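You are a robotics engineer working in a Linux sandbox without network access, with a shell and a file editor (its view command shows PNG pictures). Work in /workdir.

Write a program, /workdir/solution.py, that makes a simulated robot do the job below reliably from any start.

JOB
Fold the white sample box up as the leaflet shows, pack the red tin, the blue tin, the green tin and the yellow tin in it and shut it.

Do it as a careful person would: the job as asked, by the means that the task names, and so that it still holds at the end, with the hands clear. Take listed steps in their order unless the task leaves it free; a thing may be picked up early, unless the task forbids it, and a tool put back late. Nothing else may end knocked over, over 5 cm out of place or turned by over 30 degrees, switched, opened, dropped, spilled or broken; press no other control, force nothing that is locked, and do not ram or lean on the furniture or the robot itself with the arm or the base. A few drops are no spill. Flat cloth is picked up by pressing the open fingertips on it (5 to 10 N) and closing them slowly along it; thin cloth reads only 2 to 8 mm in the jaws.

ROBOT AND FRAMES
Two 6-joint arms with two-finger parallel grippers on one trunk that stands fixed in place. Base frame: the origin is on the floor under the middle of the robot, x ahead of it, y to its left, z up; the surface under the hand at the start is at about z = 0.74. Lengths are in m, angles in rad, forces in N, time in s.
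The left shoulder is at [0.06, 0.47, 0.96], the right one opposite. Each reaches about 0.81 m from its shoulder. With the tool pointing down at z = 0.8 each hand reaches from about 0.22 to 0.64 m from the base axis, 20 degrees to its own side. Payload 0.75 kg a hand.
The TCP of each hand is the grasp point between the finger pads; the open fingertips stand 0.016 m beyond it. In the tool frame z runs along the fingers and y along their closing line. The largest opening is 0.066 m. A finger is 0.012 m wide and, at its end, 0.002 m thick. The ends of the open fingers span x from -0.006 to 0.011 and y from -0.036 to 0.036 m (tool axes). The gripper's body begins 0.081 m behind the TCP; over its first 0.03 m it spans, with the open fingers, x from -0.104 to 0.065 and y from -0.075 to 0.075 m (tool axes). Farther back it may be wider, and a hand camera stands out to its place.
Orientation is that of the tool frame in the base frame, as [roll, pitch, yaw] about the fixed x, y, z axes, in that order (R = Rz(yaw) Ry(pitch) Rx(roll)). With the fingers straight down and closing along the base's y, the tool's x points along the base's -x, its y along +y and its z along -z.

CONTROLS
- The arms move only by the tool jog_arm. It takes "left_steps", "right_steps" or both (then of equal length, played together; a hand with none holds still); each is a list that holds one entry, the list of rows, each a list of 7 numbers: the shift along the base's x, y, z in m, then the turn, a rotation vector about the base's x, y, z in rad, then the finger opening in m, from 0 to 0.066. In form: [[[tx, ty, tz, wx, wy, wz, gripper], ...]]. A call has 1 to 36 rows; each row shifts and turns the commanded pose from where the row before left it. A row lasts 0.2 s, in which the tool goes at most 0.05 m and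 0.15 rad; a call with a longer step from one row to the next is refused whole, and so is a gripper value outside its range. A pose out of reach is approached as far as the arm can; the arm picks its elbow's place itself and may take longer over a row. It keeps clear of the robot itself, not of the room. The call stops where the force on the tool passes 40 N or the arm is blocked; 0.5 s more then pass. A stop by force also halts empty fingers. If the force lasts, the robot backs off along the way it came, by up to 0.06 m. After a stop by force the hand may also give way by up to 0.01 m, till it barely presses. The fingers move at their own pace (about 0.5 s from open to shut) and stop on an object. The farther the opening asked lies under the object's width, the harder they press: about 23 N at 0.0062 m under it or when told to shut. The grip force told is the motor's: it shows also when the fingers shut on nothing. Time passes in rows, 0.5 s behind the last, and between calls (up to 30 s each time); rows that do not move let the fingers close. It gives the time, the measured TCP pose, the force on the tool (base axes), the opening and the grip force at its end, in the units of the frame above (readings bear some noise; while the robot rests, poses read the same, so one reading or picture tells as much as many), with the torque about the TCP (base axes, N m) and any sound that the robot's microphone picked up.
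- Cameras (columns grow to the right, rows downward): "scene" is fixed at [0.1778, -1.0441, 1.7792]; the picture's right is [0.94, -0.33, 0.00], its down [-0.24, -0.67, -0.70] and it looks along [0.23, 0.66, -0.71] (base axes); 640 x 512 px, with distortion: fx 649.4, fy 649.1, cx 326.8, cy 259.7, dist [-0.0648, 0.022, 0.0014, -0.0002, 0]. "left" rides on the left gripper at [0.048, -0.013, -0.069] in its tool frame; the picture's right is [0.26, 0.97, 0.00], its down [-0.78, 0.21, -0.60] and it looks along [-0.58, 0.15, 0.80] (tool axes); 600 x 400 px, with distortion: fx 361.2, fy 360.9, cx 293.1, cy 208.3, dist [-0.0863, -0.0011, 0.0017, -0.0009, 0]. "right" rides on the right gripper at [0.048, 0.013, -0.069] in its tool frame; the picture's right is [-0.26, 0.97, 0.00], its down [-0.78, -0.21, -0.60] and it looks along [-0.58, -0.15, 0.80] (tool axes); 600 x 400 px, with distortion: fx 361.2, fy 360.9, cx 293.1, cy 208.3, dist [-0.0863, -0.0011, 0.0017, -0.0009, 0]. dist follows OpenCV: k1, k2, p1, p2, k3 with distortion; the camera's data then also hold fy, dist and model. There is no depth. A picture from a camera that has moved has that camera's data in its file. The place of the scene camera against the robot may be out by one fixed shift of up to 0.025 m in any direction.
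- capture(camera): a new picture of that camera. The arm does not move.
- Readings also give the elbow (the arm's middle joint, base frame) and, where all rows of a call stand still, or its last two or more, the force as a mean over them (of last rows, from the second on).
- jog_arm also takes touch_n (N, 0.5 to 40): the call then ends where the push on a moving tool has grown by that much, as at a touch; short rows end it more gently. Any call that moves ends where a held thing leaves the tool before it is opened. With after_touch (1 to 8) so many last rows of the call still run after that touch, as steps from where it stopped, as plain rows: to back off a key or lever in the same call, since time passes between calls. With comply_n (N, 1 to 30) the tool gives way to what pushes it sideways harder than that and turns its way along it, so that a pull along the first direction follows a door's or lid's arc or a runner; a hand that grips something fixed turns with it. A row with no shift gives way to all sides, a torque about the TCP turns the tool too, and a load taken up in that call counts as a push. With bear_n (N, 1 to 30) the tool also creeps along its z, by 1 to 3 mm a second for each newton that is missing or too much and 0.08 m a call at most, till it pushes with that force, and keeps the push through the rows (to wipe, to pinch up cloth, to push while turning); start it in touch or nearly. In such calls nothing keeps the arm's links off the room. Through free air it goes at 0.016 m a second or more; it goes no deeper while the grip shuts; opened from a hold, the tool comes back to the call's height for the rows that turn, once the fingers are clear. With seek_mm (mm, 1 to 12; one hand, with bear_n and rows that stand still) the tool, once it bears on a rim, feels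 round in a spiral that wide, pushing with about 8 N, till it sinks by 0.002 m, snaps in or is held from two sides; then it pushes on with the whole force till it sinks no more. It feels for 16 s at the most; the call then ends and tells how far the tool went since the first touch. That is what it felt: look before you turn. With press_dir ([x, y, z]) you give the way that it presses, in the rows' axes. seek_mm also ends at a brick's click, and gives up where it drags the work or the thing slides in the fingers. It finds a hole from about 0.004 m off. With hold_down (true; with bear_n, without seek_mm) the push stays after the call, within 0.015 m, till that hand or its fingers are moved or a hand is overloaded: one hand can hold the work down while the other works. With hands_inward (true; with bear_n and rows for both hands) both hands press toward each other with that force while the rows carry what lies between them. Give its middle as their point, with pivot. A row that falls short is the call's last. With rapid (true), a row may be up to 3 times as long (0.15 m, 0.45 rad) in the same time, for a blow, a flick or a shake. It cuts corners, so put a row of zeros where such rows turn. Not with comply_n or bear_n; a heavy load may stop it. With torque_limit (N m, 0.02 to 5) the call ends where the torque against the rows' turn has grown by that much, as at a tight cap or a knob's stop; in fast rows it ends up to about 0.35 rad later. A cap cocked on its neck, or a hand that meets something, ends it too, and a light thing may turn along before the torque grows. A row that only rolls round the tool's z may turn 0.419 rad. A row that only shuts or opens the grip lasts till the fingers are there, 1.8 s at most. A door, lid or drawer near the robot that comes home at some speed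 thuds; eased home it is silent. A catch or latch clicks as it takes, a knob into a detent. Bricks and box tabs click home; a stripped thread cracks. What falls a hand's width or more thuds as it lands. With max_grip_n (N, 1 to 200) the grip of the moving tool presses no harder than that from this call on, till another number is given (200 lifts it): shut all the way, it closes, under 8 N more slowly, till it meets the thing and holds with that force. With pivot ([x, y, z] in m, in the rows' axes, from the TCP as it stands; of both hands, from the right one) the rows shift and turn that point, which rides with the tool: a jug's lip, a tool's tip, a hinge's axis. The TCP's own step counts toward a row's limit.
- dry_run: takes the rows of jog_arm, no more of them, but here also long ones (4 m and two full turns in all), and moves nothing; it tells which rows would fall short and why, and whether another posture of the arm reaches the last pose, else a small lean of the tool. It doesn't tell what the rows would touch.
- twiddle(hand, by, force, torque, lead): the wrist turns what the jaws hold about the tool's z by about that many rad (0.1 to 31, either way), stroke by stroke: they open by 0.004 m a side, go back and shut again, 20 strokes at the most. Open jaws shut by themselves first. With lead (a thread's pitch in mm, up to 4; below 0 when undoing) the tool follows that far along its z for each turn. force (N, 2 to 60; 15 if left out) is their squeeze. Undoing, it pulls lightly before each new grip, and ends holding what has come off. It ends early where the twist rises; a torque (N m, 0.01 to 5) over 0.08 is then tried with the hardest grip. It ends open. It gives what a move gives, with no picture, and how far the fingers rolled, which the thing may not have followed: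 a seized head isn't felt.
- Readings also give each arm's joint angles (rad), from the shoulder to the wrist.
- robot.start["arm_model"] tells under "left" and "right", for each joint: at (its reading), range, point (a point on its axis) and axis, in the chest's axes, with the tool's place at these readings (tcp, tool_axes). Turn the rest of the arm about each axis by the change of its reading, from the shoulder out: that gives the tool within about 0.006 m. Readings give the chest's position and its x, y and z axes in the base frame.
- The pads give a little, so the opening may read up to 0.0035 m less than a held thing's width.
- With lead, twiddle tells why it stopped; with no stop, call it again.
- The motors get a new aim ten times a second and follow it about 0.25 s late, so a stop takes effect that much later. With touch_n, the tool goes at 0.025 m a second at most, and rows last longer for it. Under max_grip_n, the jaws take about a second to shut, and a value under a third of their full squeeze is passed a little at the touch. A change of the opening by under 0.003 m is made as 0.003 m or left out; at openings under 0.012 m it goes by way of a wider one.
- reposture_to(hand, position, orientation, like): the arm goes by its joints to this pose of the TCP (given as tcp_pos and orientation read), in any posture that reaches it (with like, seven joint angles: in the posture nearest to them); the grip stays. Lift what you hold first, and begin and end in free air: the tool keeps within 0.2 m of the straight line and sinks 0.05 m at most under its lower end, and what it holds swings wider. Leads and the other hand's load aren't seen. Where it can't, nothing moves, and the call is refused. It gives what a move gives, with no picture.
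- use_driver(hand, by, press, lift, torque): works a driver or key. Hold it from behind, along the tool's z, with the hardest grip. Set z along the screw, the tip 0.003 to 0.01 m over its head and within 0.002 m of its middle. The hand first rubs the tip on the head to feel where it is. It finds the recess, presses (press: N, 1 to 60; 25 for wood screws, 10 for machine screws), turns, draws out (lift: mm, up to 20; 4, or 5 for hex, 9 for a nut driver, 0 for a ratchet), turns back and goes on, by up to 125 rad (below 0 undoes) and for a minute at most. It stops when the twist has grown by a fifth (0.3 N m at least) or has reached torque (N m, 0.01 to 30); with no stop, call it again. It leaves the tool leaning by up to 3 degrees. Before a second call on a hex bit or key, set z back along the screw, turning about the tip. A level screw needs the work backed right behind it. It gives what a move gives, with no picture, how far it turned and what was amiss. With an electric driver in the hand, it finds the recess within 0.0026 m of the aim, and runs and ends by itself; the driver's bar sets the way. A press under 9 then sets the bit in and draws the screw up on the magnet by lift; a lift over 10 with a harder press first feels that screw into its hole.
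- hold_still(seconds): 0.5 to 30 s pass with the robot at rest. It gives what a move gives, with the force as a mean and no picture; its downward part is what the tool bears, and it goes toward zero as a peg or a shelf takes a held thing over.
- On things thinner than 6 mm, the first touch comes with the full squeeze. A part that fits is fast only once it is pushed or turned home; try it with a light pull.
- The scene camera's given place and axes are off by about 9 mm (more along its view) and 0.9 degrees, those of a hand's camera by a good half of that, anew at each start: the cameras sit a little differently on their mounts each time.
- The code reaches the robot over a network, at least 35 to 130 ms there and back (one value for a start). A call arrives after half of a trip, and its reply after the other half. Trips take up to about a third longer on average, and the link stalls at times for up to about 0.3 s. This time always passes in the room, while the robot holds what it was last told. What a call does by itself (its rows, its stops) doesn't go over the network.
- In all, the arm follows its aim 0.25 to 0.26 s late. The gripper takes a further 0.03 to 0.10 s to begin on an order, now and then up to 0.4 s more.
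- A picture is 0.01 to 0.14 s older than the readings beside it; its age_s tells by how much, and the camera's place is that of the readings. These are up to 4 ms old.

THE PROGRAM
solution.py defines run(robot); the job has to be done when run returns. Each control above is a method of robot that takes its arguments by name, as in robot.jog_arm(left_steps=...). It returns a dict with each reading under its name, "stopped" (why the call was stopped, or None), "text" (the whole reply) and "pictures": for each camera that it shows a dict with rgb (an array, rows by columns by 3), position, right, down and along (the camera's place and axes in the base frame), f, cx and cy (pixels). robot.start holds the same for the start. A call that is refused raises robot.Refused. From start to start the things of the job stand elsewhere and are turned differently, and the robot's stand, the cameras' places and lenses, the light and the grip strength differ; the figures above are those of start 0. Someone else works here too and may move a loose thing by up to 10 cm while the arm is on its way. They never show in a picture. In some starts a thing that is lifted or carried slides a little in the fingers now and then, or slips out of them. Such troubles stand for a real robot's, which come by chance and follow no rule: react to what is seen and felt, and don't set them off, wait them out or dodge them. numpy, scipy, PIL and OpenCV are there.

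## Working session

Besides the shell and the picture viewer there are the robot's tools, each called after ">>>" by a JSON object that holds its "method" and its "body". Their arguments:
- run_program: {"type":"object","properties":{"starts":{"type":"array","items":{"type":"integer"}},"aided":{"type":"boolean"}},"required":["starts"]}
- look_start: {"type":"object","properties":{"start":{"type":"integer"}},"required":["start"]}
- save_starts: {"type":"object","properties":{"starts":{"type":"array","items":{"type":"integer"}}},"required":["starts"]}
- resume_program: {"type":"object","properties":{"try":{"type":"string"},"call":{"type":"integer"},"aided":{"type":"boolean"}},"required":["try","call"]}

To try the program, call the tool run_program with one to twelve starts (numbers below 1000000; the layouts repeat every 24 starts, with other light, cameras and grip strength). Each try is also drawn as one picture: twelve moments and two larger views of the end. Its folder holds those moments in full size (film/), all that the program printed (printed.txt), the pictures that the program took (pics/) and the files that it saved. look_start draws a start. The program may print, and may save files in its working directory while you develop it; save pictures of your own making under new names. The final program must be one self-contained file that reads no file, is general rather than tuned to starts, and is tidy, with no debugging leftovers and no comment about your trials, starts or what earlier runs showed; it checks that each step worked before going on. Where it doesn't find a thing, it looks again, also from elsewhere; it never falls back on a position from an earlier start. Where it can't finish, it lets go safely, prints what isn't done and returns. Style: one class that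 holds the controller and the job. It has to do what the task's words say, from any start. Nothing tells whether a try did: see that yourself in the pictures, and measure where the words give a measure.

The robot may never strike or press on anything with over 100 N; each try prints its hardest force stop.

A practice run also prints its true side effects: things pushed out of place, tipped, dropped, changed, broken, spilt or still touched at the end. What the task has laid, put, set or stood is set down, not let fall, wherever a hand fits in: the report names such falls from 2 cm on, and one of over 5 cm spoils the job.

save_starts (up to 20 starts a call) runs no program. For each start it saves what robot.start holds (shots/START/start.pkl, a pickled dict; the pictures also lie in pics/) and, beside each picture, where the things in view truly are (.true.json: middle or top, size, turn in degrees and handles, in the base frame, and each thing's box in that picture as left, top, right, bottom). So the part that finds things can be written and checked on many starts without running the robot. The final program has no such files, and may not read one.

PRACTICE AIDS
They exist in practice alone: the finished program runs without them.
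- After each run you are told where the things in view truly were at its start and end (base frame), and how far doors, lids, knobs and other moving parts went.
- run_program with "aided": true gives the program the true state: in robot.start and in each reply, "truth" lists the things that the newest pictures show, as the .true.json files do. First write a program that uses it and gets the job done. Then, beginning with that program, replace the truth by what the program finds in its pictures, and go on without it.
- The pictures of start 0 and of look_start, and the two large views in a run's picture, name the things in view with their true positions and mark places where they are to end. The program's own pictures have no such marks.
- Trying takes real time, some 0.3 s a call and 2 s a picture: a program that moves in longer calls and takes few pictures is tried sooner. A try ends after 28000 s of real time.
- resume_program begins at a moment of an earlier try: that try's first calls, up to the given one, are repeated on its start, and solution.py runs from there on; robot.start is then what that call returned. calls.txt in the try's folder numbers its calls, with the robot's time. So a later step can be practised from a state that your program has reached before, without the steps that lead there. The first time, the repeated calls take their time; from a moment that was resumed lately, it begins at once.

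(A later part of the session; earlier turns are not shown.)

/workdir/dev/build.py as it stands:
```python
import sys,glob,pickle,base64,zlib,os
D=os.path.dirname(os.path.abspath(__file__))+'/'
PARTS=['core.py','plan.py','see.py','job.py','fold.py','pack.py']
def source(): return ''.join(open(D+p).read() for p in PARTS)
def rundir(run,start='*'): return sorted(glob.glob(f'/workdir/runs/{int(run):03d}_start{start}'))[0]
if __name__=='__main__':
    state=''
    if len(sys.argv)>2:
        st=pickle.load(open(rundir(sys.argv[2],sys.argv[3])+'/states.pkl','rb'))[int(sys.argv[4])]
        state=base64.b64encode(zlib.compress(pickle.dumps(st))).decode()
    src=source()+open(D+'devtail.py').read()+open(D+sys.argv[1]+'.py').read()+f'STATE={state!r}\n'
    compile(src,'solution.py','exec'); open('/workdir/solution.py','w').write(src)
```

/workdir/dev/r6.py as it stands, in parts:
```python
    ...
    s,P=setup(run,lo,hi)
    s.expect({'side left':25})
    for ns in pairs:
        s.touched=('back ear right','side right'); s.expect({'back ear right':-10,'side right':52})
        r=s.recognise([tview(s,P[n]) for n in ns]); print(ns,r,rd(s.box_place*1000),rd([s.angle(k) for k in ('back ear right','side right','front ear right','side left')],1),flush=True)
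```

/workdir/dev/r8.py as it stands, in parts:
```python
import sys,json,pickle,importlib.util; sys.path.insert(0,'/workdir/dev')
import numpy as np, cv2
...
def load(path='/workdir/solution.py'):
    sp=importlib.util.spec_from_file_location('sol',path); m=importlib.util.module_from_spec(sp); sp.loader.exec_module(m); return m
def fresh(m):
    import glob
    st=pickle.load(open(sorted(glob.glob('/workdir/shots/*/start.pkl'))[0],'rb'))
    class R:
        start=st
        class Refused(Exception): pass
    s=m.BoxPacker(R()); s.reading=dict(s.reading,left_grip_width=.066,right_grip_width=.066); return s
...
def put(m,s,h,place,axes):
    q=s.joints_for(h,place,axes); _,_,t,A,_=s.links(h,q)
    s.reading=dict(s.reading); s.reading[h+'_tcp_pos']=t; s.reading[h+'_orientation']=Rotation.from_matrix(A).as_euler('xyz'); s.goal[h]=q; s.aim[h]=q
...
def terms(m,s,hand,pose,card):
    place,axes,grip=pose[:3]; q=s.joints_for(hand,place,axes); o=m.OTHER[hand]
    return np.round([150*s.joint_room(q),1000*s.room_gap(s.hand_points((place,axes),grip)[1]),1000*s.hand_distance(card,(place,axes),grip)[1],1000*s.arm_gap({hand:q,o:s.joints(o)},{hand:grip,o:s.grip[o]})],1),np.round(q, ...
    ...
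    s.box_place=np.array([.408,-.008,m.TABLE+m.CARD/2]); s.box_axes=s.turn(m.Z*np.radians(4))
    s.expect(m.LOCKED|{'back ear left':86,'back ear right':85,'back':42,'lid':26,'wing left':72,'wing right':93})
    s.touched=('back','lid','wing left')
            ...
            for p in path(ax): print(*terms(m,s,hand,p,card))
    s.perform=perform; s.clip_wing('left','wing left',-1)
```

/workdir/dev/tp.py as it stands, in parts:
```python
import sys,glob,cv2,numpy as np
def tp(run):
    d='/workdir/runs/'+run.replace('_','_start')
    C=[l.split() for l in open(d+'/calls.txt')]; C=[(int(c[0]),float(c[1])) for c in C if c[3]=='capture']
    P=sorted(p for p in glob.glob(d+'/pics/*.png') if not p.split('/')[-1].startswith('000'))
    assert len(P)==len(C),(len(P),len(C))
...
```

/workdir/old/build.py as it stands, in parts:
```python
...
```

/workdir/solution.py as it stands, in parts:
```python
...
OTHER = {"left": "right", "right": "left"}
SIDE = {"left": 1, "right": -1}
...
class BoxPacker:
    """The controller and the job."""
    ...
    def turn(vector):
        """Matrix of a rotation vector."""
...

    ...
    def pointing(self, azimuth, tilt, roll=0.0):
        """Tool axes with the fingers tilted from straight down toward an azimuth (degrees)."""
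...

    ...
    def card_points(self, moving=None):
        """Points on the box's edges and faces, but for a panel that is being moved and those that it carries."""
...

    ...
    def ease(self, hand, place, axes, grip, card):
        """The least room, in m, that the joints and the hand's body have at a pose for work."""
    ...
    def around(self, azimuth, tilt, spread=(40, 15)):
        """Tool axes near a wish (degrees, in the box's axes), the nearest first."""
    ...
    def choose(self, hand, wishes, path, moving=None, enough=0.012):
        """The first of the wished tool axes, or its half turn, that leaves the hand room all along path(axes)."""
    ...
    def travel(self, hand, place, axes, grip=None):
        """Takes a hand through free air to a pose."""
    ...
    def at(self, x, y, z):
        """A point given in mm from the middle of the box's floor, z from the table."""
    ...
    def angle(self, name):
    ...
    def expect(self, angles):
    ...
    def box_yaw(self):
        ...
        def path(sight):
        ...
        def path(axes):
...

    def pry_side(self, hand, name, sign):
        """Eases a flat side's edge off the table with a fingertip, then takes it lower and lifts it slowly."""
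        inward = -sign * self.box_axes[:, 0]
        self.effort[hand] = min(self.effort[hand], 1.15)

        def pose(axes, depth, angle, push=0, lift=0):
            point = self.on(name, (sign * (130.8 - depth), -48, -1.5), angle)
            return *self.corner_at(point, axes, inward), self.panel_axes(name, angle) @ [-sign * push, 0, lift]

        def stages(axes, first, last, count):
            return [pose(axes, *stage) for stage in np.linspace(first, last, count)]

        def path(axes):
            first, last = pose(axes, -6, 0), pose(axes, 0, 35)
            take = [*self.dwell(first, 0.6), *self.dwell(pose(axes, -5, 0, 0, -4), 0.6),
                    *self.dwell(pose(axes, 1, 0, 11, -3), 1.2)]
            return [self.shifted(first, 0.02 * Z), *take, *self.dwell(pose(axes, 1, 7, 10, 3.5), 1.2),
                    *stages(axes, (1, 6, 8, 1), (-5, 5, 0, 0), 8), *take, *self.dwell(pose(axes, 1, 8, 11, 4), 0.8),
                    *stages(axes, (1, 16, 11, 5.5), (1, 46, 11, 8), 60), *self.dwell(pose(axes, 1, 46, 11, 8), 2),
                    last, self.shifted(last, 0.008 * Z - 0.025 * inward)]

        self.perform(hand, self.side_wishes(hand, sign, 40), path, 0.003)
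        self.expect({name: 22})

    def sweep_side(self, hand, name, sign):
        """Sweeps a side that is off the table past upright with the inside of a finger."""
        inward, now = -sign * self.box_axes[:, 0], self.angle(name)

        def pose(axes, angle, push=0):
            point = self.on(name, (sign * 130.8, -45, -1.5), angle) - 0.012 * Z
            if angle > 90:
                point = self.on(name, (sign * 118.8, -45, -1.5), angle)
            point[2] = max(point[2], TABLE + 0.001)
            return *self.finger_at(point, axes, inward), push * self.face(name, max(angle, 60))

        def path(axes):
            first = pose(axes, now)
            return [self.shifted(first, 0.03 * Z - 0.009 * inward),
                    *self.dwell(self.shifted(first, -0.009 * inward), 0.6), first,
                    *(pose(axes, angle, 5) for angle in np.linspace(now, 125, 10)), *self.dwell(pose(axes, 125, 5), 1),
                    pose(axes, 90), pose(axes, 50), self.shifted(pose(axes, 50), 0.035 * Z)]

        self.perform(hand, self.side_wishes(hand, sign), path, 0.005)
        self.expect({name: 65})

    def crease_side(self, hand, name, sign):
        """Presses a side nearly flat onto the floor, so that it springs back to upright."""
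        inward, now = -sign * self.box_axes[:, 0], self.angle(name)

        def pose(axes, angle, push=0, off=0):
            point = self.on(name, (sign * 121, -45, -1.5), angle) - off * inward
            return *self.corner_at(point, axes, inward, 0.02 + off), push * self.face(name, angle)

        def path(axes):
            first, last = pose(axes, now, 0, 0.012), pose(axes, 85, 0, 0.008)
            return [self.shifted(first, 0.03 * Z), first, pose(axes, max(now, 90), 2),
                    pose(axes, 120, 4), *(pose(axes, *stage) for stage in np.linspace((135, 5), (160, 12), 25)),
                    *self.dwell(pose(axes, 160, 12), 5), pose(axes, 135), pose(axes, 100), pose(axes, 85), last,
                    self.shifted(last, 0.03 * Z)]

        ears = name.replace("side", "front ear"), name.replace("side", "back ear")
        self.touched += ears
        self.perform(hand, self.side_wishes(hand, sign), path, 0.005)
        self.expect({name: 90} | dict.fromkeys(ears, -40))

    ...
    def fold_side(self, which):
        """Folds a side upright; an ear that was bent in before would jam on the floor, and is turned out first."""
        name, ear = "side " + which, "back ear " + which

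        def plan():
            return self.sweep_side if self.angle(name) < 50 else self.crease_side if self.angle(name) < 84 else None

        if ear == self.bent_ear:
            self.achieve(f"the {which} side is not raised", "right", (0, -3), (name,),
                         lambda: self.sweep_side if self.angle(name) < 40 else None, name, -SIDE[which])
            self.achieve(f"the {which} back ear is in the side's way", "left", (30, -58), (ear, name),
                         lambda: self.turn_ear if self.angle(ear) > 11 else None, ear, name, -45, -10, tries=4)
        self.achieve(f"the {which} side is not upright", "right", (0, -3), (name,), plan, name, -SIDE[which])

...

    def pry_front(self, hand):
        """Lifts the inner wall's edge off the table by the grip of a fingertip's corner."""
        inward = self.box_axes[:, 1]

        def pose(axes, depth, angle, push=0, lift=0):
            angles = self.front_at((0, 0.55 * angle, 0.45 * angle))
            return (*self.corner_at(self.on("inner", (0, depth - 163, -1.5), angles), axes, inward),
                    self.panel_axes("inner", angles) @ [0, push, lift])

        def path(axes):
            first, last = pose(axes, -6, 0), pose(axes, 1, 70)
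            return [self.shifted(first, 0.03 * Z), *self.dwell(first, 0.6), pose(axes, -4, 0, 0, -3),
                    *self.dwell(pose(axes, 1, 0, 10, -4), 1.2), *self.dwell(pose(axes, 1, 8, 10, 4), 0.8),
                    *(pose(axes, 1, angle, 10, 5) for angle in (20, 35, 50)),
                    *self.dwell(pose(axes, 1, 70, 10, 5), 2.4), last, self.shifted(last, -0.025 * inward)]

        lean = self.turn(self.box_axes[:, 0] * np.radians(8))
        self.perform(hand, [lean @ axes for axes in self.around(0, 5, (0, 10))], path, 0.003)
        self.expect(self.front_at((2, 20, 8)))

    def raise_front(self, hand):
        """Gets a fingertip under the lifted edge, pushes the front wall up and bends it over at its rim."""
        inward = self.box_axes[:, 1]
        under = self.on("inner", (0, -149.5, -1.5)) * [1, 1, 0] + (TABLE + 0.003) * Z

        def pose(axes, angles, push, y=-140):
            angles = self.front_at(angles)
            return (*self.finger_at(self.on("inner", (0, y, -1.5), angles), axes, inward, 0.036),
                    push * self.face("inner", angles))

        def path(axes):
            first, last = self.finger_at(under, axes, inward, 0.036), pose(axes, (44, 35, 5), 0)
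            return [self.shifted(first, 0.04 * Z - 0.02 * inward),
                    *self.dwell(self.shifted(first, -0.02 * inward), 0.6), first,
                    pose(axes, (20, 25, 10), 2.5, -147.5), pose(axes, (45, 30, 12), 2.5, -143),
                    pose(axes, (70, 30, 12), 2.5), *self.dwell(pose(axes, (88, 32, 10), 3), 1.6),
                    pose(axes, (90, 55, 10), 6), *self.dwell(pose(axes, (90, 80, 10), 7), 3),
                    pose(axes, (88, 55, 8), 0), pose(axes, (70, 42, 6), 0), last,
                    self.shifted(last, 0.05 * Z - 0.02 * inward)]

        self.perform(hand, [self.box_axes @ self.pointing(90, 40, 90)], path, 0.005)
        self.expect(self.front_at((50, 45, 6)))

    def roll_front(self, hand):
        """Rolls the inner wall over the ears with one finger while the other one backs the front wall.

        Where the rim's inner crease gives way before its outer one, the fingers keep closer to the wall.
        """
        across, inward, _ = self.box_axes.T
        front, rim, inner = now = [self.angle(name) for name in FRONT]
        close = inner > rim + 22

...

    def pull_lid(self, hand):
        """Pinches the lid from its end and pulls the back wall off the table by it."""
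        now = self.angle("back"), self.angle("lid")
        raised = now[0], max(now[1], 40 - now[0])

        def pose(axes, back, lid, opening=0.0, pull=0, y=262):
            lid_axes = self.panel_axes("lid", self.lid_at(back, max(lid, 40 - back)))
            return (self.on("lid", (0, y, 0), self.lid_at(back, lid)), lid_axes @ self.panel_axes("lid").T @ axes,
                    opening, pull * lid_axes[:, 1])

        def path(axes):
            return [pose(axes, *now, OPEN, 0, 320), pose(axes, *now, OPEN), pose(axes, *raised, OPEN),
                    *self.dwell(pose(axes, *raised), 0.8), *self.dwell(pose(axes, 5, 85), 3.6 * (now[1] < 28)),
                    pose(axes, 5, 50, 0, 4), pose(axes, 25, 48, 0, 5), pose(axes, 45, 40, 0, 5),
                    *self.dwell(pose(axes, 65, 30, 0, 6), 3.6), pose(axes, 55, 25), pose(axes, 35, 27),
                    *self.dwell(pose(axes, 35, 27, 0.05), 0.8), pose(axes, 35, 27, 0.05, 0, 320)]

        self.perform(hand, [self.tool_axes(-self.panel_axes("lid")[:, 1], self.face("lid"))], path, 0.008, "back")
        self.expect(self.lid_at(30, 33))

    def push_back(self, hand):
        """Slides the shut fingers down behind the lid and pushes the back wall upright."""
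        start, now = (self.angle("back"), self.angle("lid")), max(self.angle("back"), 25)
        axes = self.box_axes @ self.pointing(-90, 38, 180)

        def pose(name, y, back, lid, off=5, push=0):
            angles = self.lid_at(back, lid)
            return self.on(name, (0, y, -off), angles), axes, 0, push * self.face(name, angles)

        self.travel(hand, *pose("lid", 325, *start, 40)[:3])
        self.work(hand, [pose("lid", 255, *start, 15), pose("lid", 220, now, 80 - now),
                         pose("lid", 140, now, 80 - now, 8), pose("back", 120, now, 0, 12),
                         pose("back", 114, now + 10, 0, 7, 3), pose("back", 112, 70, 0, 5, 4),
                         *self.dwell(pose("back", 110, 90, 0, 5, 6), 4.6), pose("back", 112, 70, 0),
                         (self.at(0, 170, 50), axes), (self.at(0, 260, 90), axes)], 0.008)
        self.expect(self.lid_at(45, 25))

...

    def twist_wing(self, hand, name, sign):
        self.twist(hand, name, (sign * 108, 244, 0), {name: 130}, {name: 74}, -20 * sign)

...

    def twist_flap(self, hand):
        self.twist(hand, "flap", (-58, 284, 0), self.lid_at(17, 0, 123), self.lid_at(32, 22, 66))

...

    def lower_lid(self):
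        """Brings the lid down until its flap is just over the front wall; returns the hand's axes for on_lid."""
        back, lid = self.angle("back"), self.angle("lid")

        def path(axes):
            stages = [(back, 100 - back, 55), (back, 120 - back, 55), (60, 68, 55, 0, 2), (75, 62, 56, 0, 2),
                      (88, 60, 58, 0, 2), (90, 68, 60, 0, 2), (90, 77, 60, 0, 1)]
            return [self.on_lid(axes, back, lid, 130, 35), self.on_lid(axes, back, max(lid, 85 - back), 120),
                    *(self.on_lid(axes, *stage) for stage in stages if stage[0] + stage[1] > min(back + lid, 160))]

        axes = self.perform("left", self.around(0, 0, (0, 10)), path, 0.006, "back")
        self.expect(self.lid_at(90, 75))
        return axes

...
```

```bash
cd /workdir && cat > dev/r9.py <<'E'
import sys; sys.path.insert(0,'/workdir/dev')
from r8 import *
m=load(sys.argv[1]); N=int(sys.argv[2]); only=sys.argv[3:]
U=np.random.default_rng(1); u=U.uniform
S={'side left':90,'side right':90}; E={f'{e} ear {w}':85 for e in('front','back') for w in m.HANDS}; T=S|E|m.LOCKED
def lid(): return {'back':u(36,48),'lid':u(20,38)}
C={}
for w in m.HANDS:
    n='side '+w; g=-m.SIDE[w]; pre={'side right':90 if w=='left' else 0}
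    C['pry_side '+w]=('right',(0,-35),lambda n=n:{n:u(0,11)},'pry_side',(n,g))
    C['sweep_side '+w]=('right',(0,-3),lambda n=n,pre=pre:{'side left':22}|pre|{n:u(12,50)},'sweep_side',(n,g))
    C['crease_side '+w]=('right',(0,-3),lambda n=n,pre=pre:{'side left':22}|pre|{n:u(50,84)},'crease_side',(n,g))
    for e,h,sp in(('back','left',(30,-58)),('front','right',(30,62))):
        C[f'ear {e} {w}']=(h,sp,lambda n=n,k=f'{e} ear {w}':S|{n:u(84,95),k:u(-42,-5)},'turn_ear',(f'{e} ear {w}',n))
    k='wing '+w; pre={'wing right':93 if w=='left' else 0}
    C['twist_wing '+w]=('left',(0,12),lambda k=k,pre=pre:T|lid()|pre|{k:u(-3,5)},'twist_wing',(k,g))
    C['clip_wing '+w]=('left',(0,12),lambda k=k,pre=pre:T|lid()|pre|{k:u(56,87)},'clip_wing',(k,g))
F=lambda *r:(lambda:S|E|dict(zip(m.FRONT,[u(*x) for x in r])))
C['pry_front']=('right',(0,50),F((0,2),(0,5),(0,5)),'pry_front',())
C['raise_front']=('right',(0,50),F((0,5),(15,25),(5,12)),'raise_front',())
C['roll_front']=('right',(0,50),F((44,56),(35,50),(3,12)),'roll_front',())
C['pry_lid']=('left',(0,12),lambda:T,'pry_lid',())
C['pull_lid']=('left',(0,12),lambda:T|{'back':u(0,10),'lid':u(22,45)},'pull_lid',())
C['push_back']=('left',(0,12),lambda:T|{'back':u(19,37),'lid':u(30,38)},'push_back',())
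W={'wing left':93,'wing right':93}
C['twist_flap']=('left',(0,12),lambda:T|W|lid()|{'flap':u(-5,5)},'twist_flap',())
C['lower_lid']=('left',None,lambda:T|W|lid()|{'flap':66},'lower_lid',())
for name,(hand,spot,ang,fn,args) in C.items():
    if only and not any(o in name for o in only): continue
    s=fresh(m); rooms=[]; U=np.random.default_rng(1); u=U.uniform
    for i in range(N):
        s.calibration={h:np.r_[U.normal(0,.025,6),U.normal(0,.004,3),np.zeros(8)] for h in m.HANDS}
        s.box_place=np.array([.392+u(-.017,.017),-.005+u(-.017,.017),m.TABLE+m.CARD/2]); s.box_axes=s.turn(m.Z*u(-.1,.1))
        s.fold[:]=0; s.expect(ang()); o=m.OTHER[hand]; s.grip={h:.066 for h in m.HANDS}
        put(m,s,hand,np.array([.33,.38*m.SIDE[hand],1.02]),s.pointing(-20*m.SIDE[hand],10))
        if spot:
            p=s.at(*spot,2); ax=s.choose(o,s.around(-80*m.SIDE[o],40),lambda a:[(p+h*m.Z,a,0) for h in (.06,0)])
        else:
            p=s.at(0,-87,24); ax=s.choose(o,s.around(90,35,(0,10)),lambda a:[(p,a,0)])
        put(m,s,o,p,ax); s.grip[o]=0
        R=[]
        def perform(hand,wishes,path,step=0,moving=None):
            ax=m.BoxPacker.choose(s,hand,wishes,path,moving); card=s.card_points(moving); P=path(ax)
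            R.append(min(s.ease(hand,*q[:3],card) for q in P)); s.travel(hand,*P[0][:3]); return ax
        s.perform=perform; s.work=lambda *a,**k:None; s.drive=lambda *a,**k:None; s.swing=lambda *a:None
        try: getattr(s,fn)(hand,*args) if fn!='lower_lid' else s.lower_lid(); rooms.append(R[0] if R else .1)
        except m.Hemmed as e: rooms.append(-1 if 'room' in str(e) else -2 if 'way' in str(e) else -3)
    r=np.array(rooms); print(f'{name:20s} noroom {np.sum(r==-1)} noway {np.sum(r==-2)} reach {np.sum(r==-3)} of {N}; room mm', np.round(1000*np.percentile(r[r>-1],[0,10,50]),1),flush=True)
E
(timeout 560 python3 dev/r9.py solution.py 40 side ear > v/mc1.txt 2>&1 &) ; timeout 560 python3 dev/r9.py solution.py 40 wing _front lid back flap > v/mc2.txt 2>&1; cat v/mc1.txt v/mc2.txt
```

```text
pry_side left        noroom 5 noway 0 reach 0 of 40; room mm [ 2.7  6.7 15.4]
sweep_side left      noroom 0 noway 0 reach 0 of 40; room mm [ 6.   9.2 11.9]
crease_side left     noroom 0 noway 0 reach 0 of 40; room mm [ 9.5 12.2 15.3]
ear back left        noroom 0 noway 0 reach 0 of 40; room mm [ 7.7 13.  13.6]
ear front left       noroom 0 noway 0 reach 0 of 40; room mm [12.2 16.2 16.3]
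pry_side right       noroom 0 noway 0 reach 0 of 40; room mm [ 1.9 11.2 11.2]
sweep_side right     noroom 0 noway 0 reach 0 of 40; room mm [ 7.8 11.6 13.3]
crease_side right    noroom 0 noway 0 reach 0 of 40; room mm [13.  20.8 20.8]
ear back left        noroom 0 noway 0 reach 0 of 40; room mm [ 7.7 13.  13.6]
twist_wing left      noroom 0 noway 0 reach 0 of 40; room mm [23.8 30.4 39.4]
clip_wing left       noroom 7 noway 0 reach 0 of 40; room mm [ 4.6  8.7 21.8]
ear back right       noroom 0 noway 0 reach 0 of 40; room mm [12.3 14.4 20.7]
twist_wing right     noroom 4 noway 0 reach 0 of 40; room mm [30.8 35.6 44.4]
clip_wing right      noroom 2 noway 0 reach 0 of 40; room mm [23.1 40.  44.8]
pry_front            noroom 0 noway 0 reach 0 of 40; room mm [46.3 52.1 58.2]
raise_front          noroom 0 noway 0 reach 0 of 40; room mm [11.7 14.5 25. ]
roll_front           noroom 0 noway 0 reach 0 of 40; room mm [17.1 17.1 17.1]
pry_lid              noroom 0 noway 0 reach 0 of 40; room mm [27. 27. 27.]
pull_lid             noroom 0 noway 0 reach 0 of 40; room mm [15.1 22.8 22.8]
push_back            noroom 0 noway 0 reach 0 of 40; room mm [100. 100. 100.]
twist_flap           noroom 0 noway 0 reach 0 of 40; room mm [ 4.2 11.8 12. ]
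lower_lid            noroom 0 noway 0 reach 0 of 40; room mm [24.5 25.2 26.7]
```

```bash
cd /workdir && python3 - <<'E'
s=open('dev/r9.py').read()
s=s.replace("            ax=m.BoxPacker.choose(s,hand,wishes,path,moving); card=s.card_points(moving); P=path(ax)\n",
"""            card=s.card_points(moving)
            try: ax=m.BoxPacker.choose(s,hand,wishes,path,moving)
            except m.Hemmed:
                B=[]
                for wi,w in enumerate(wishes):
                    for a in (w,w*[-1,-1,1]):
                        L=[terms(m,s,hand,q,card) for q in path(a)]; k=int(np.argmin([l[0].min() for l in L])); B.append((L[k][0].min(),wi,k,len(L),*L[k]))
                b=max(B,key=lambda b:b[0]); print('    ',b[1:],np.round(1000*(s.box_place[:2]-m.BENCH)),round(np.degrees(s.box_yaw())),round(s.angle('back')),round(s.angle('lid')),np.round(np.degrees(s.calibration[hand][:6])),flush=True); raise
            P=path(ax)
""")
open('dev/r9.py','w').write(s)
E
(python3 dev/r9.py solution.py 80 "pry_side" "ear front right" > v/mc1.txt 2>&1 &) ; python3 dev/r9.py solution.py 80 wing > v/mc2.txt 2>&1; sleep 20; cat v/mc1.txt v/mc2.txt; sed -n 132,144p solution.py
```

```text
     (2, 114, 115, array([15.2, -6.7, 60.5, 44.3]), array([ 1.03,  0.5 ,  2.17,  2.33,  0.35, -2.77])) [-15.  11.] -4 0 0 [ 1. -0. -2. -0. -1.  1.]
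     (0, 114, 115, array([-0.4, -0.5, 46.3, 42.3]), array([1.04, 0.53, 2.11, 2.14, 0.25, 0.57])) [-10.  17.] -3 0 0 [ 0. -2.  0. -1.  1. -0.]
     (4, 114, 115, array([10.1, -6.5, 51.2, 46.4]), array([ 0.96,  0.54,  2.24,  2.44,  0.52, -2.93])) [-13.  -5.] -5 0 0 [ 1. -2. -1.  1.  1. -1.]
     (2, 114, 115, array([20.8, -2.5, 60.5, 44.3]), array([ 1.04,  0.49,  2.16,  2.41,  0.39, -2.83])) [-7. 10.] -5 0 0 [ 0.  1. -1. -0. -2.  0.]
     (2, 114, 115, array([15.9, -3.1, 60.5, 44.3]), array([ 1.04,  0.48,  2.22,  2.33,  0.36, -2.79])) [-15.  13.] -2 0 0 [-1.  1. -4. -2.  1.  1.]
     (2, 114, 115, array([13.1, -3.7, 60.5, 44.3]), array([ 1.03,  0.54,  2.16,  2.28,  0.34, -2.75])) [-16.  12.] -2 0 0 [ 0. -2. -0.  1.  3. -2.]
     (0, 114, 115, array([ 0. , -2.3, 68.1, 42.3]), array([ 1.03,  0.45,  2.1 ,  2.15,  0.25, -2.53])) [-9. 11.] -4 0 0 [ 1.  2.  0. -1. -0. -1.]
pry_side left        noroom 7 noway 0 reach 0 of 80; room mm [ 1.2  4.8 14.6]
twist_wing left      noroom 0 noway 0 reach 0 of 80; room mm [15.3 29.6 39.3]
     (0, 1, 39, array([ -1.6,  57.3, 207.6, 104.2]), array([-0.95,  0.  ,  2.28, -0.29,  0.24, -0.17])) [-10.  -8.] 3 39 29 [ 0.  1.  0. -2.  1.  1.]
     (0, 1, 39, array([ -9.5,  51.8, 208.7, 107.1]), array([-0.89, -0.04,  2.38, -0.56,  0.19,  0.14])) [ 5. 10.] 5 38 29 [ 1.  1.  0. -1.  1. -1.]
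     (0, 2, 39, array([ -1.1,  54.4, 210.8, 105.9]), array([-0.81,  0.09,  2.39, -1.23,  0.24,  0.94])) [  0. -14.] 0 39 22 [ 2. -2. -4.  1.  4. -1.]
     (0, 2, 39, array([-20.3,  39.7, 210. , 100.8]), array([-0.87,  0.04,  2.37, -1.32,  0.11,  0.75])) [ -6. -16.] 4 37 22 [ 0. -0.  0. -2.  3. -1.]
     (0, 1, 39, array([ -1.3,  54.1, 210.8, 108.9]), array([-0.9 ,  0.01,  2.33, -0.62,  0.24,  0.4 ])) [-3. -5.] 5 38 31 [-1. -0. -0.  2.  1. -1.]
     (0, 2, 39, array([-14.6,  46.5, 211. , 105.6]), array([-0.86, -0.  ,  2.35, -1.24,  0.15,  0.88])) [-6. -8.] 3 40 22 [-0.  1.  1.  1.  4. -0.]
     (0, 2, 39, array([ -7.4,  43.8, 209.7, 103.9]), array([-0.8 , -0.01,  2.44, -1.29,  0.2 ,  0.83])) [-4.  7.] 4 38 24 [-1. -0. -1. -0. -0.  1.]
     (0, 2, 39, array([ -1.3,  55.6, 209.1, 103.6]), array([-0.81, -0.  ,  2.38, -1.08,  0.24,  0.83])) [-9.  2.] -1 38 25 [ 1.  1. -1. -1.  3. -0.]
     (0, 2, 39, array([ -0.5,  44.6, 209.9, 101.9]), array([-0.84, -0.04,  2.49, -1.45,  0.25,  0.96])) [ 1. 16.] 4 38 22 [ 3. -1. -0.  1. -2. -2.]
     (0, 2, 39, array([ -6.9,  47.7, 211.8, 106.4]), array([-0.85,  0.01,  2.36, -1.38,  0.2 ,  1.04])) [ -1. -11.] 4 41 20 [-0.  1.  1.  2.  1. -1.]
     (0, 2, 39, array([ -0.4,  44.9, 209.5, 102.1]), array([-0.82, -0.07,  2.45, -0.96,  0.25,  0.46])) [-1. 10.] 5 39 22 [-2.  1. -2.  0. -4. -2.]
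     (0, 2, 39, array([ -2.5,  49.9, 209.1, 104.5]), array([-0.87, -0.  ,  2.37, -0.96,  0.23,  0.57])) [ 1. -2.] 4 37 27 [ 2. -0. -0.  0. -0.  1.]
     (0, 2, 39, array([ -3.6,  52.4, 208. ,  98.5]), array([-0.87, -0.01,  2.36, -0.75,  0.23,  0.29])) [-4.  0.] 2 41 23 [ 1. -0. -0. -0. -0. -3.]
clip_wing left       noroom 13 noway 0 reach 0 of 80; room mm [ 1.3  7.4 20.5]
     (0, 39, 40, array([-13. , 215.6, 248.2,  67.1]), array([-0.66,  1.05,  0.18, -0.06,  1.94, -2.55])) [ 4. -8.] -1 47 32 [-2. -0. -1.  1.  0.  1.]
     (0, 39, 40, array([-19.3, 211.3, 245.6,  70.2]), array([-0.72,  1.02,  0.14, -0.  ,  1.99, -2.64])) [ 11. -15.] 4 46 37 [ 1.  2. -3.  0. -2.  1.]
     (0, 39, 40, array([-17.5, 216.5, 246.4,  64.5]), array([-0.68,  1.02,  0.15,  0.01,  2.  , -2.51])) [4. 5.] -1 47 35 [-1.  1.  0. -1. -2. -1.]
     (0, 8, 40, array([-14.7, 178.5, 204.6,  77.2]), array([-0.62,  0.79,  0.8 , -0.17,  1.53,  3.1 ])) [ 7. 13.] -3 44 37 [ 1.  2. -1.  1. -1. -1.]
     (0, 39, 40, array([-36.1, 205.7, 245.1,  70.7]), array([-0.76,  1.08,  0.03,  0.05,  2.  , -2.46])) [ 2. 15.] -6 46 37 [ 3. -1.  1. -1. -1.  1.]
     (0, 39, 40, array([-10.2, 209.6, 247.9,  67.2]), array([-0.68,  1.08,  0.2 , -0.08,  1.89, -2.52])) [ 16. -12.] 1 44 33 [ 1. -1. -1.  1.  0. -1.]
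     (0, 9, 40, array([-11.1, 184.8, 202.8,  69. ]), array([-0.66,  0.86,  0.79, -0.06,  1.56, -3.07])) [-14.   1.] 1 46 37 [-1. -3.  2. -1. -0. -0.]
     (0, 8, 40, array([ -6.8, 172.4, 207.2,  84.3]), array([-0.57,  0.83,  0.83, -0.25,  1.43,  3.05])) [ 6. -7.] -2 45 32 [-2. -1.  0.  3.  1.  2.]
     (0, 39, 40, array([-24.4, 205.3, 244.7,  67.1]), array([-0.71,  1.04,  0.11,  0.05,  1.98, -2.45])) [-10.  14.] -5 47 38 [-0.  1. -1. -1. -0. -1.]
twist_wing right     noroom 9 noway 0 reach 0 of 80; room mm [30.8 36.4 46.2]
     (0, 35, 39, array([-14.5, 159. , 191.9,  49.4]), array([-0.59,  1.16,  0.17, -0.33,  1.92,  2.3 ])) [ 15. -16.] -4 40 22 [-1. -0. -0.  0. -0.  1.]
     (0, 35, 39, array([-15.3, 161.2, 193.7,  48.7]), array([-0.59,  1.19,  0.17, -0.34,  1.92,  2.26])) [ 16. -14.] -2 45 21 [-1. -2.  1.  0. -1.  1.]
clip_wing right      noroom 2 noway 0 reach 0 of 80; room mm [23.1 36.4 44.7]
    @staticmethod
    def turn_vector(matrix):
        return Rotation.from_matrix(matrix).as_rotvec()

    @staticmethod
    def unit(vector):
        return np.asarray(vector, float) / (np.linalg.norm(vector, axis=-1, keepdims=True) + 1e-12)

    def pointing(self, azimuth, tilt, roll=0.0):
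        """Tool axes with the fingers tilted from straight down toward an azimuth (degrees)."""
        azimuth, tilt, roll = np.radians([azimuth, tilt, roll])
        return self.turn(Z * azimuth) @ self.turn(Y * (np.pi - tilt)) @ self.turn(Z * roll)
```

```bash
cd /workdir && python3 - <<'E'
import glob,json
R={}
for d in glob.glob('/workdir/shots/*'):
    n=int(d.split('/')[-1])
    for f in glob.glob(d+'/**/*.true.json',recursive=True):
        j=json.load(open(f)); T=j if isinstance(j,list) else j.get('things',j)
        for t in T:
            p=t.get('middle') or t.get('top')
            if p and t['name'] in('white sample box inside','green cloth','tin carrier'): R.setdefault(n%24,{})[t['name'][:5]]=p[:2]
for k in sorted(R): print(k,sorted(R[k].items()))
E
grep -h "twist_wing\|clip_wing" runs/0[6-9]*/printed.txt | head -40 | cut -c1-230; sed -n 785,826p solution.py; cat dev/final.py; cat dev/ed.py
```

```text
0 [('white', [0.426, 0.021])]
1 [('white', [0.412, -0.015])]
2 [('white', [0.471, -0.057])]
3 [('white', [0.464, 0.002])]
4 [('white', [0.351, 0.044])]
5 [('white', [0.449, 0.021])]
6 [('white', [0.435, 0.026])]
7 [('white', [0.433, 0.074])]
8 [('white', [0.403, -0.032])]
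9 [('white', [0.477, 0.011])]
10 [('white', [0.436, -0.007])]
11 [('white', [0.434, 0.002])]
12 [('white', [0.365, -0.012])]
13 [('white', [0.487, -0.004])]
14 [('white', [0.394, 0.018])]
15 [('white', [0.465, -0.023])]
16 [('white', [0.407, 0.063])]
17 [('white', [0.428, 0.017])]
18 [('white', [0.467, 0.012])]
19 [('white', [0.467, 0.017])]
20 [('white', [0.436, -0.02])]
21 [('white', [0.393, 0.001])]
22 [('white', [0.44, 0.021])]
23 [('white', [0.377, 0.001])]
        return self.carries[[self.names.index(name) for name in names]].any(0)

    def refit(self, views, touched, far, trust):
        """Fits the box to some views: its place, near or far from where it was, and the creases that were touched."""
        firm = ~self.carried(touched)[self.edge_panel]
        self.box_place, self.box_axes = np.r_[self.box_place[:2], TABLE + CARD / 2], self.turn(Z * self.box_yaw())
        for view in views:
            view["pose"] = self.camera(view["hand"], view["q"])
        if far:
            self.expect(dict.fromkeys(touched, 0))
            self.search(views, firm, {"x": (-120, 120, 8), "y": (-120, 120, 8), "floor": (-45, 45, 3)}, 11)
        self.search(views, firm, {"x": (-15, 15, 3), "y": (-15, 15, 3), "floor": (-6, 6, 1.2)})
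        self.fit_box(views, "card", (6, 4, 3), 0.01, 0.0005, 0.01, 0.001, firm)
        for ranges in CREASE_SEARCHES:
            if set(ranges) & set(touched):
                later = [name for name in touched if self.names.index(name) > self.names.index([*ranges][-1])]
                self.search(views, ~self.carried(later)[self.edge_panel], ranges, trust=trust)
        bend = np.where([name in touched for name in self.names], 0.25, 0.05)
        return self.fit_box(views, "card", (6, 4, 3, 2, 2), 0.005, 0.0005, bend, 0.001)

    def recognise(self, views):
        """Fits the box to some views, ever more freely, and keeps the best fit; returns whether that is a good one."""
        best = before = (0, self.box_place, self.box_axes, self.fold)
        for view in views:
            view["evidence"] = self.edge_evidence(view)
        searches = [(self.touched, False, trust) for trust in (50, 5) if self.touched]
        for touched, far, trust in [((), False, 5), *searches, (self.touched, True, 5)]:
            if far and best[0]:
                break
            _, self.box_place, self.box_axes, self.fold = before
            for handicap in (20, 35):
                showing, agreeing = self.refit(views, touched, far, trust)
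                merit = agreeing.sum() - 0.7 * showing.sum() - handicap
                if merit > best[0]:
                    best = merit, self.box_place, self.box_axes, self.fold
                amiss = tuple(itertools.compress(self.names, agreeing + 8 < 0.5 * showing))
                if "floor" in amiss or set(amiss) <= set(self.touched):
                    break
                touched, far = touched + amiss, False
        _, self.box_place, self.box_axes, self.fold = best
        return best[0] > 0

import sys,re,ast; sys.path.insert(0,'/workdir/dev')
import build
src=build.source().rstrip('\n')+'\n\n\ndef run(robot):\n    BoxPacker(robot).do_job()\n'
compile(src,'solution.py','exec'); open('/workdir/solution.py','w').write(src)
for i,l in enumerate(src.split('\n'),1):
    if len(l)>120: print(i,len(l),l)
tree=ast.parse(src)
names=[n.name for n in ast.walk(tree) if isinstance(n,ast.FunctionDef)]+[t.id for n in tree.body if isinstance(n,ast.Assign) for t in ast.walk(n.targets[0]) if isinstance(t,ast.Name)]
print('unused:',[n for n in set(names) if len(re.findall(r'\b'+n+r'\b',src))<2 and n not in('run','__init__')],len(src.split('\n')),'lines')
def sub(p,a,b,new):
    p='/workdir/dev/'+p+'.py'; t=open(p).read(); i=t.index(a); j=t.index(b,i) if b else len(t); open(p,'w').write(t[:i]+new+t[j:])
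def rep(p,a,b):
    p='/workdir/dev/'+p+'.py'; t=open(p).read(); assert t.count(a)==1,(a,t.count(a)); open(p,'w').write(t.replace(a,b))
```

View /workdir/runs/097_start129/film.png

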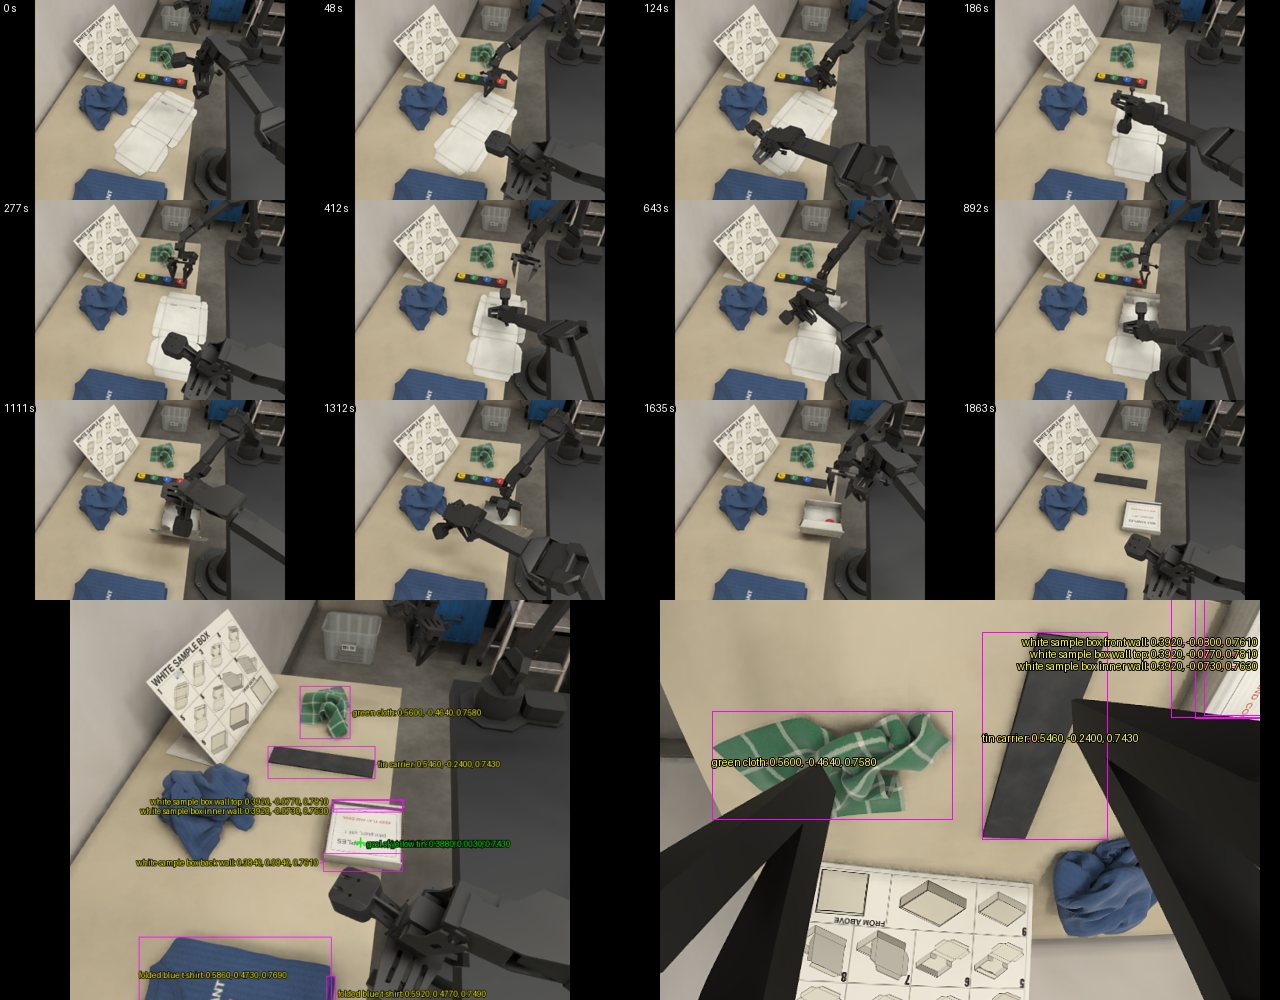

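```bash
cd /workdir && sed -n 586,640p solution.py; sed -n 851,866p solution.py; python3 - <<'E'
import glob,cv2,numpy as np
I=[]
for d in sorted(glob.glob('/workdir/runs/09[78]_start*')):
    p=sorted(glob.glob(d+'/pics/*_left.png'))[-1]; i=cv2.resize(cv2.imread(p),None,fx=.5,fy=.5,interpolation=cv2.INTER_AREA); cv2.putText(i,d[-3:],(3,14),0,.5,(0,255,255),1); I.append(i)
cv2.imwrite('/workdir/v/a.png',np.vstack([np.hstack(I[k:k+5]+[0*I[0]]*(5-len(I[k:k+5]))) for k in range(0,len(I),5)]))
E
```

```text
    @staticmethod
    def project(view, points):
        """Pixels of points in the room."""
        place, axes = view["pose"]
        local = (points - place) @ axes
        x, y = (local[..., k] / np.maximum(local[..., 2], 1e-4) for k in (0, 1))
        k1, k2, p1, p2, _ = view["dist"]
        x, y = np.clip(x, -1.3, 1.3), np.clip(y, -1.0, 1.0)
        r2 = x * x + y * y
        gain = 1 + k1 * r2 + k2 * r2 * r2
        return np.stack([(x * gain + 2 * p1 * x * y + p2 * (r2 + 2 * x * x)) * view["f"] + view["cx"],
                         (y * gain + 2 * p2 * x * y + p1 * (r2 + 2 * y * y)) * view["fy"] + view["cy"]], -1)

    @staticmethod
    def pick(image, pixels, beyond=0):
        """Values of an image at an array of pixels (rows of lists of them)."""
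        pixels = pixels.astype(np.float32)
        return cv2.remap(image, pixels[..., 0], pixels[..., 1], cv2.INTER_LINEAR, borderValue=beyond)

    def snap(self, hand):
        return self.make_view(hand, self.call("capture", camera=hand)["pictures"][hand])

    def make_view(self, hand, picture):
        """A hand camera's picture with its true pose, how white and how like card it is, and what the hands hide."""
        view = dict(picture, hand=hand, q=self.joints(hand), pose=self.camera(hand),
                    opening=self.reading[hand + "_grip_width"])
        rgb = picture["rgb"].astype(np.float32)
        white = cv2.GaussianBlur(rgb.min(2), (0, 0), 0.7)
        white /= np.percentile(white, 97)
        rgb = cv2.GaussianBlur(rgb, (0, 0), 0.7)
        bright = rgb[white > 0.6]
        rgb /= np.median(bright[np.argsort(bright[:, 0] / bright[:, 2])[:len(bright) // 5]], axis=0)
        rgb /= np.percentile(rgb.min(2), 97)
        pale = np.minimum(rgb[..., 2] / (rgb[..., 0] + 0.01), 1.1)
        dark = cv2.morphologyEx(np.uint8(rgb.max(2) < 0.5) & self.hands_mask(view), cv2.MORPH_OPEN, np.ones((7, 7)))
        return dict(view, colour=rgb, white=white, pale=pale, card=np.sqrt(rgb.min(2)) * pale ** 2,
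                    hidden=cv2.dilate(dark, np.ones((11, 11))))

    def hands_mask(self, view):
        """Roughly where the hands and the other forearm show in a view."""
        other = OTHER[view["hand"]]
        place, axes = self.tip(view["hand"], view["q"])
        own = self.hand_points((place, axes * [1.4, 1, 1]), view["opening"] - 0.008)[0]
        fingers, body = self.hand_points(self.tip(other), self.grip[other])
        forearm = (np.linspace(*self.links(other, self.joints(other))[:2], 7)[:, None]
                   + 0.06 * np.array([X, Y, Z, -X, -Y, -Z]))
        mask = np.zeros(view["rgb"].shape[:2], np.uint8)
        for part in (own[::2], own[1::2], fingers[::2], fingers[1::2], body[::3], body[1::3], body[2::3], *forearm):
            part = part[(part - view["pose"][0]) @ view["pose"][1][:, 2] > 0.005]
            if len(part):
                cv2.fillConvexPoly(mask, cv2.convexHull(np.int32(self.project(view, part))), 1)
        return cv2.dilate(mask, np.ones((25, 25)))

    def edges(self, view, chosen=slice(None), fold=None, shift=0 * Z):
        return best[0]

    def find_cloth(self, views):
        """Places beyond the blank that all views show blue, and how far each lies from the blank."""
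        xs, ys = np.meshgrid(np.arange(0.45, 0.8, 0.004), np.arange(-0.15, 0.25, 0.004))
        places = np.stack([xs, ys, np.full_like(xs, TABLE + CARD)], -1)
        blue, seen = np.zeros((2, *xs.shape))
        for view in views:
            colours = self.pick(cv2.GaussianBlur(view["colour"], (0, 0), 1.3), self.project(view, places))
            lit = colours.max(2) > 0.3
            blue += lit & (colours[..., 2] > 1.4 * colours[..., 0])
            seen += lit
        places = places[(blue > 1) & (blue > 0.75 * seen)]
        flat = self.in_box(places) / 1000
        return places, np.min([self.outside(panel, flat) for panel in range(len(self.names))], axis=0)
```

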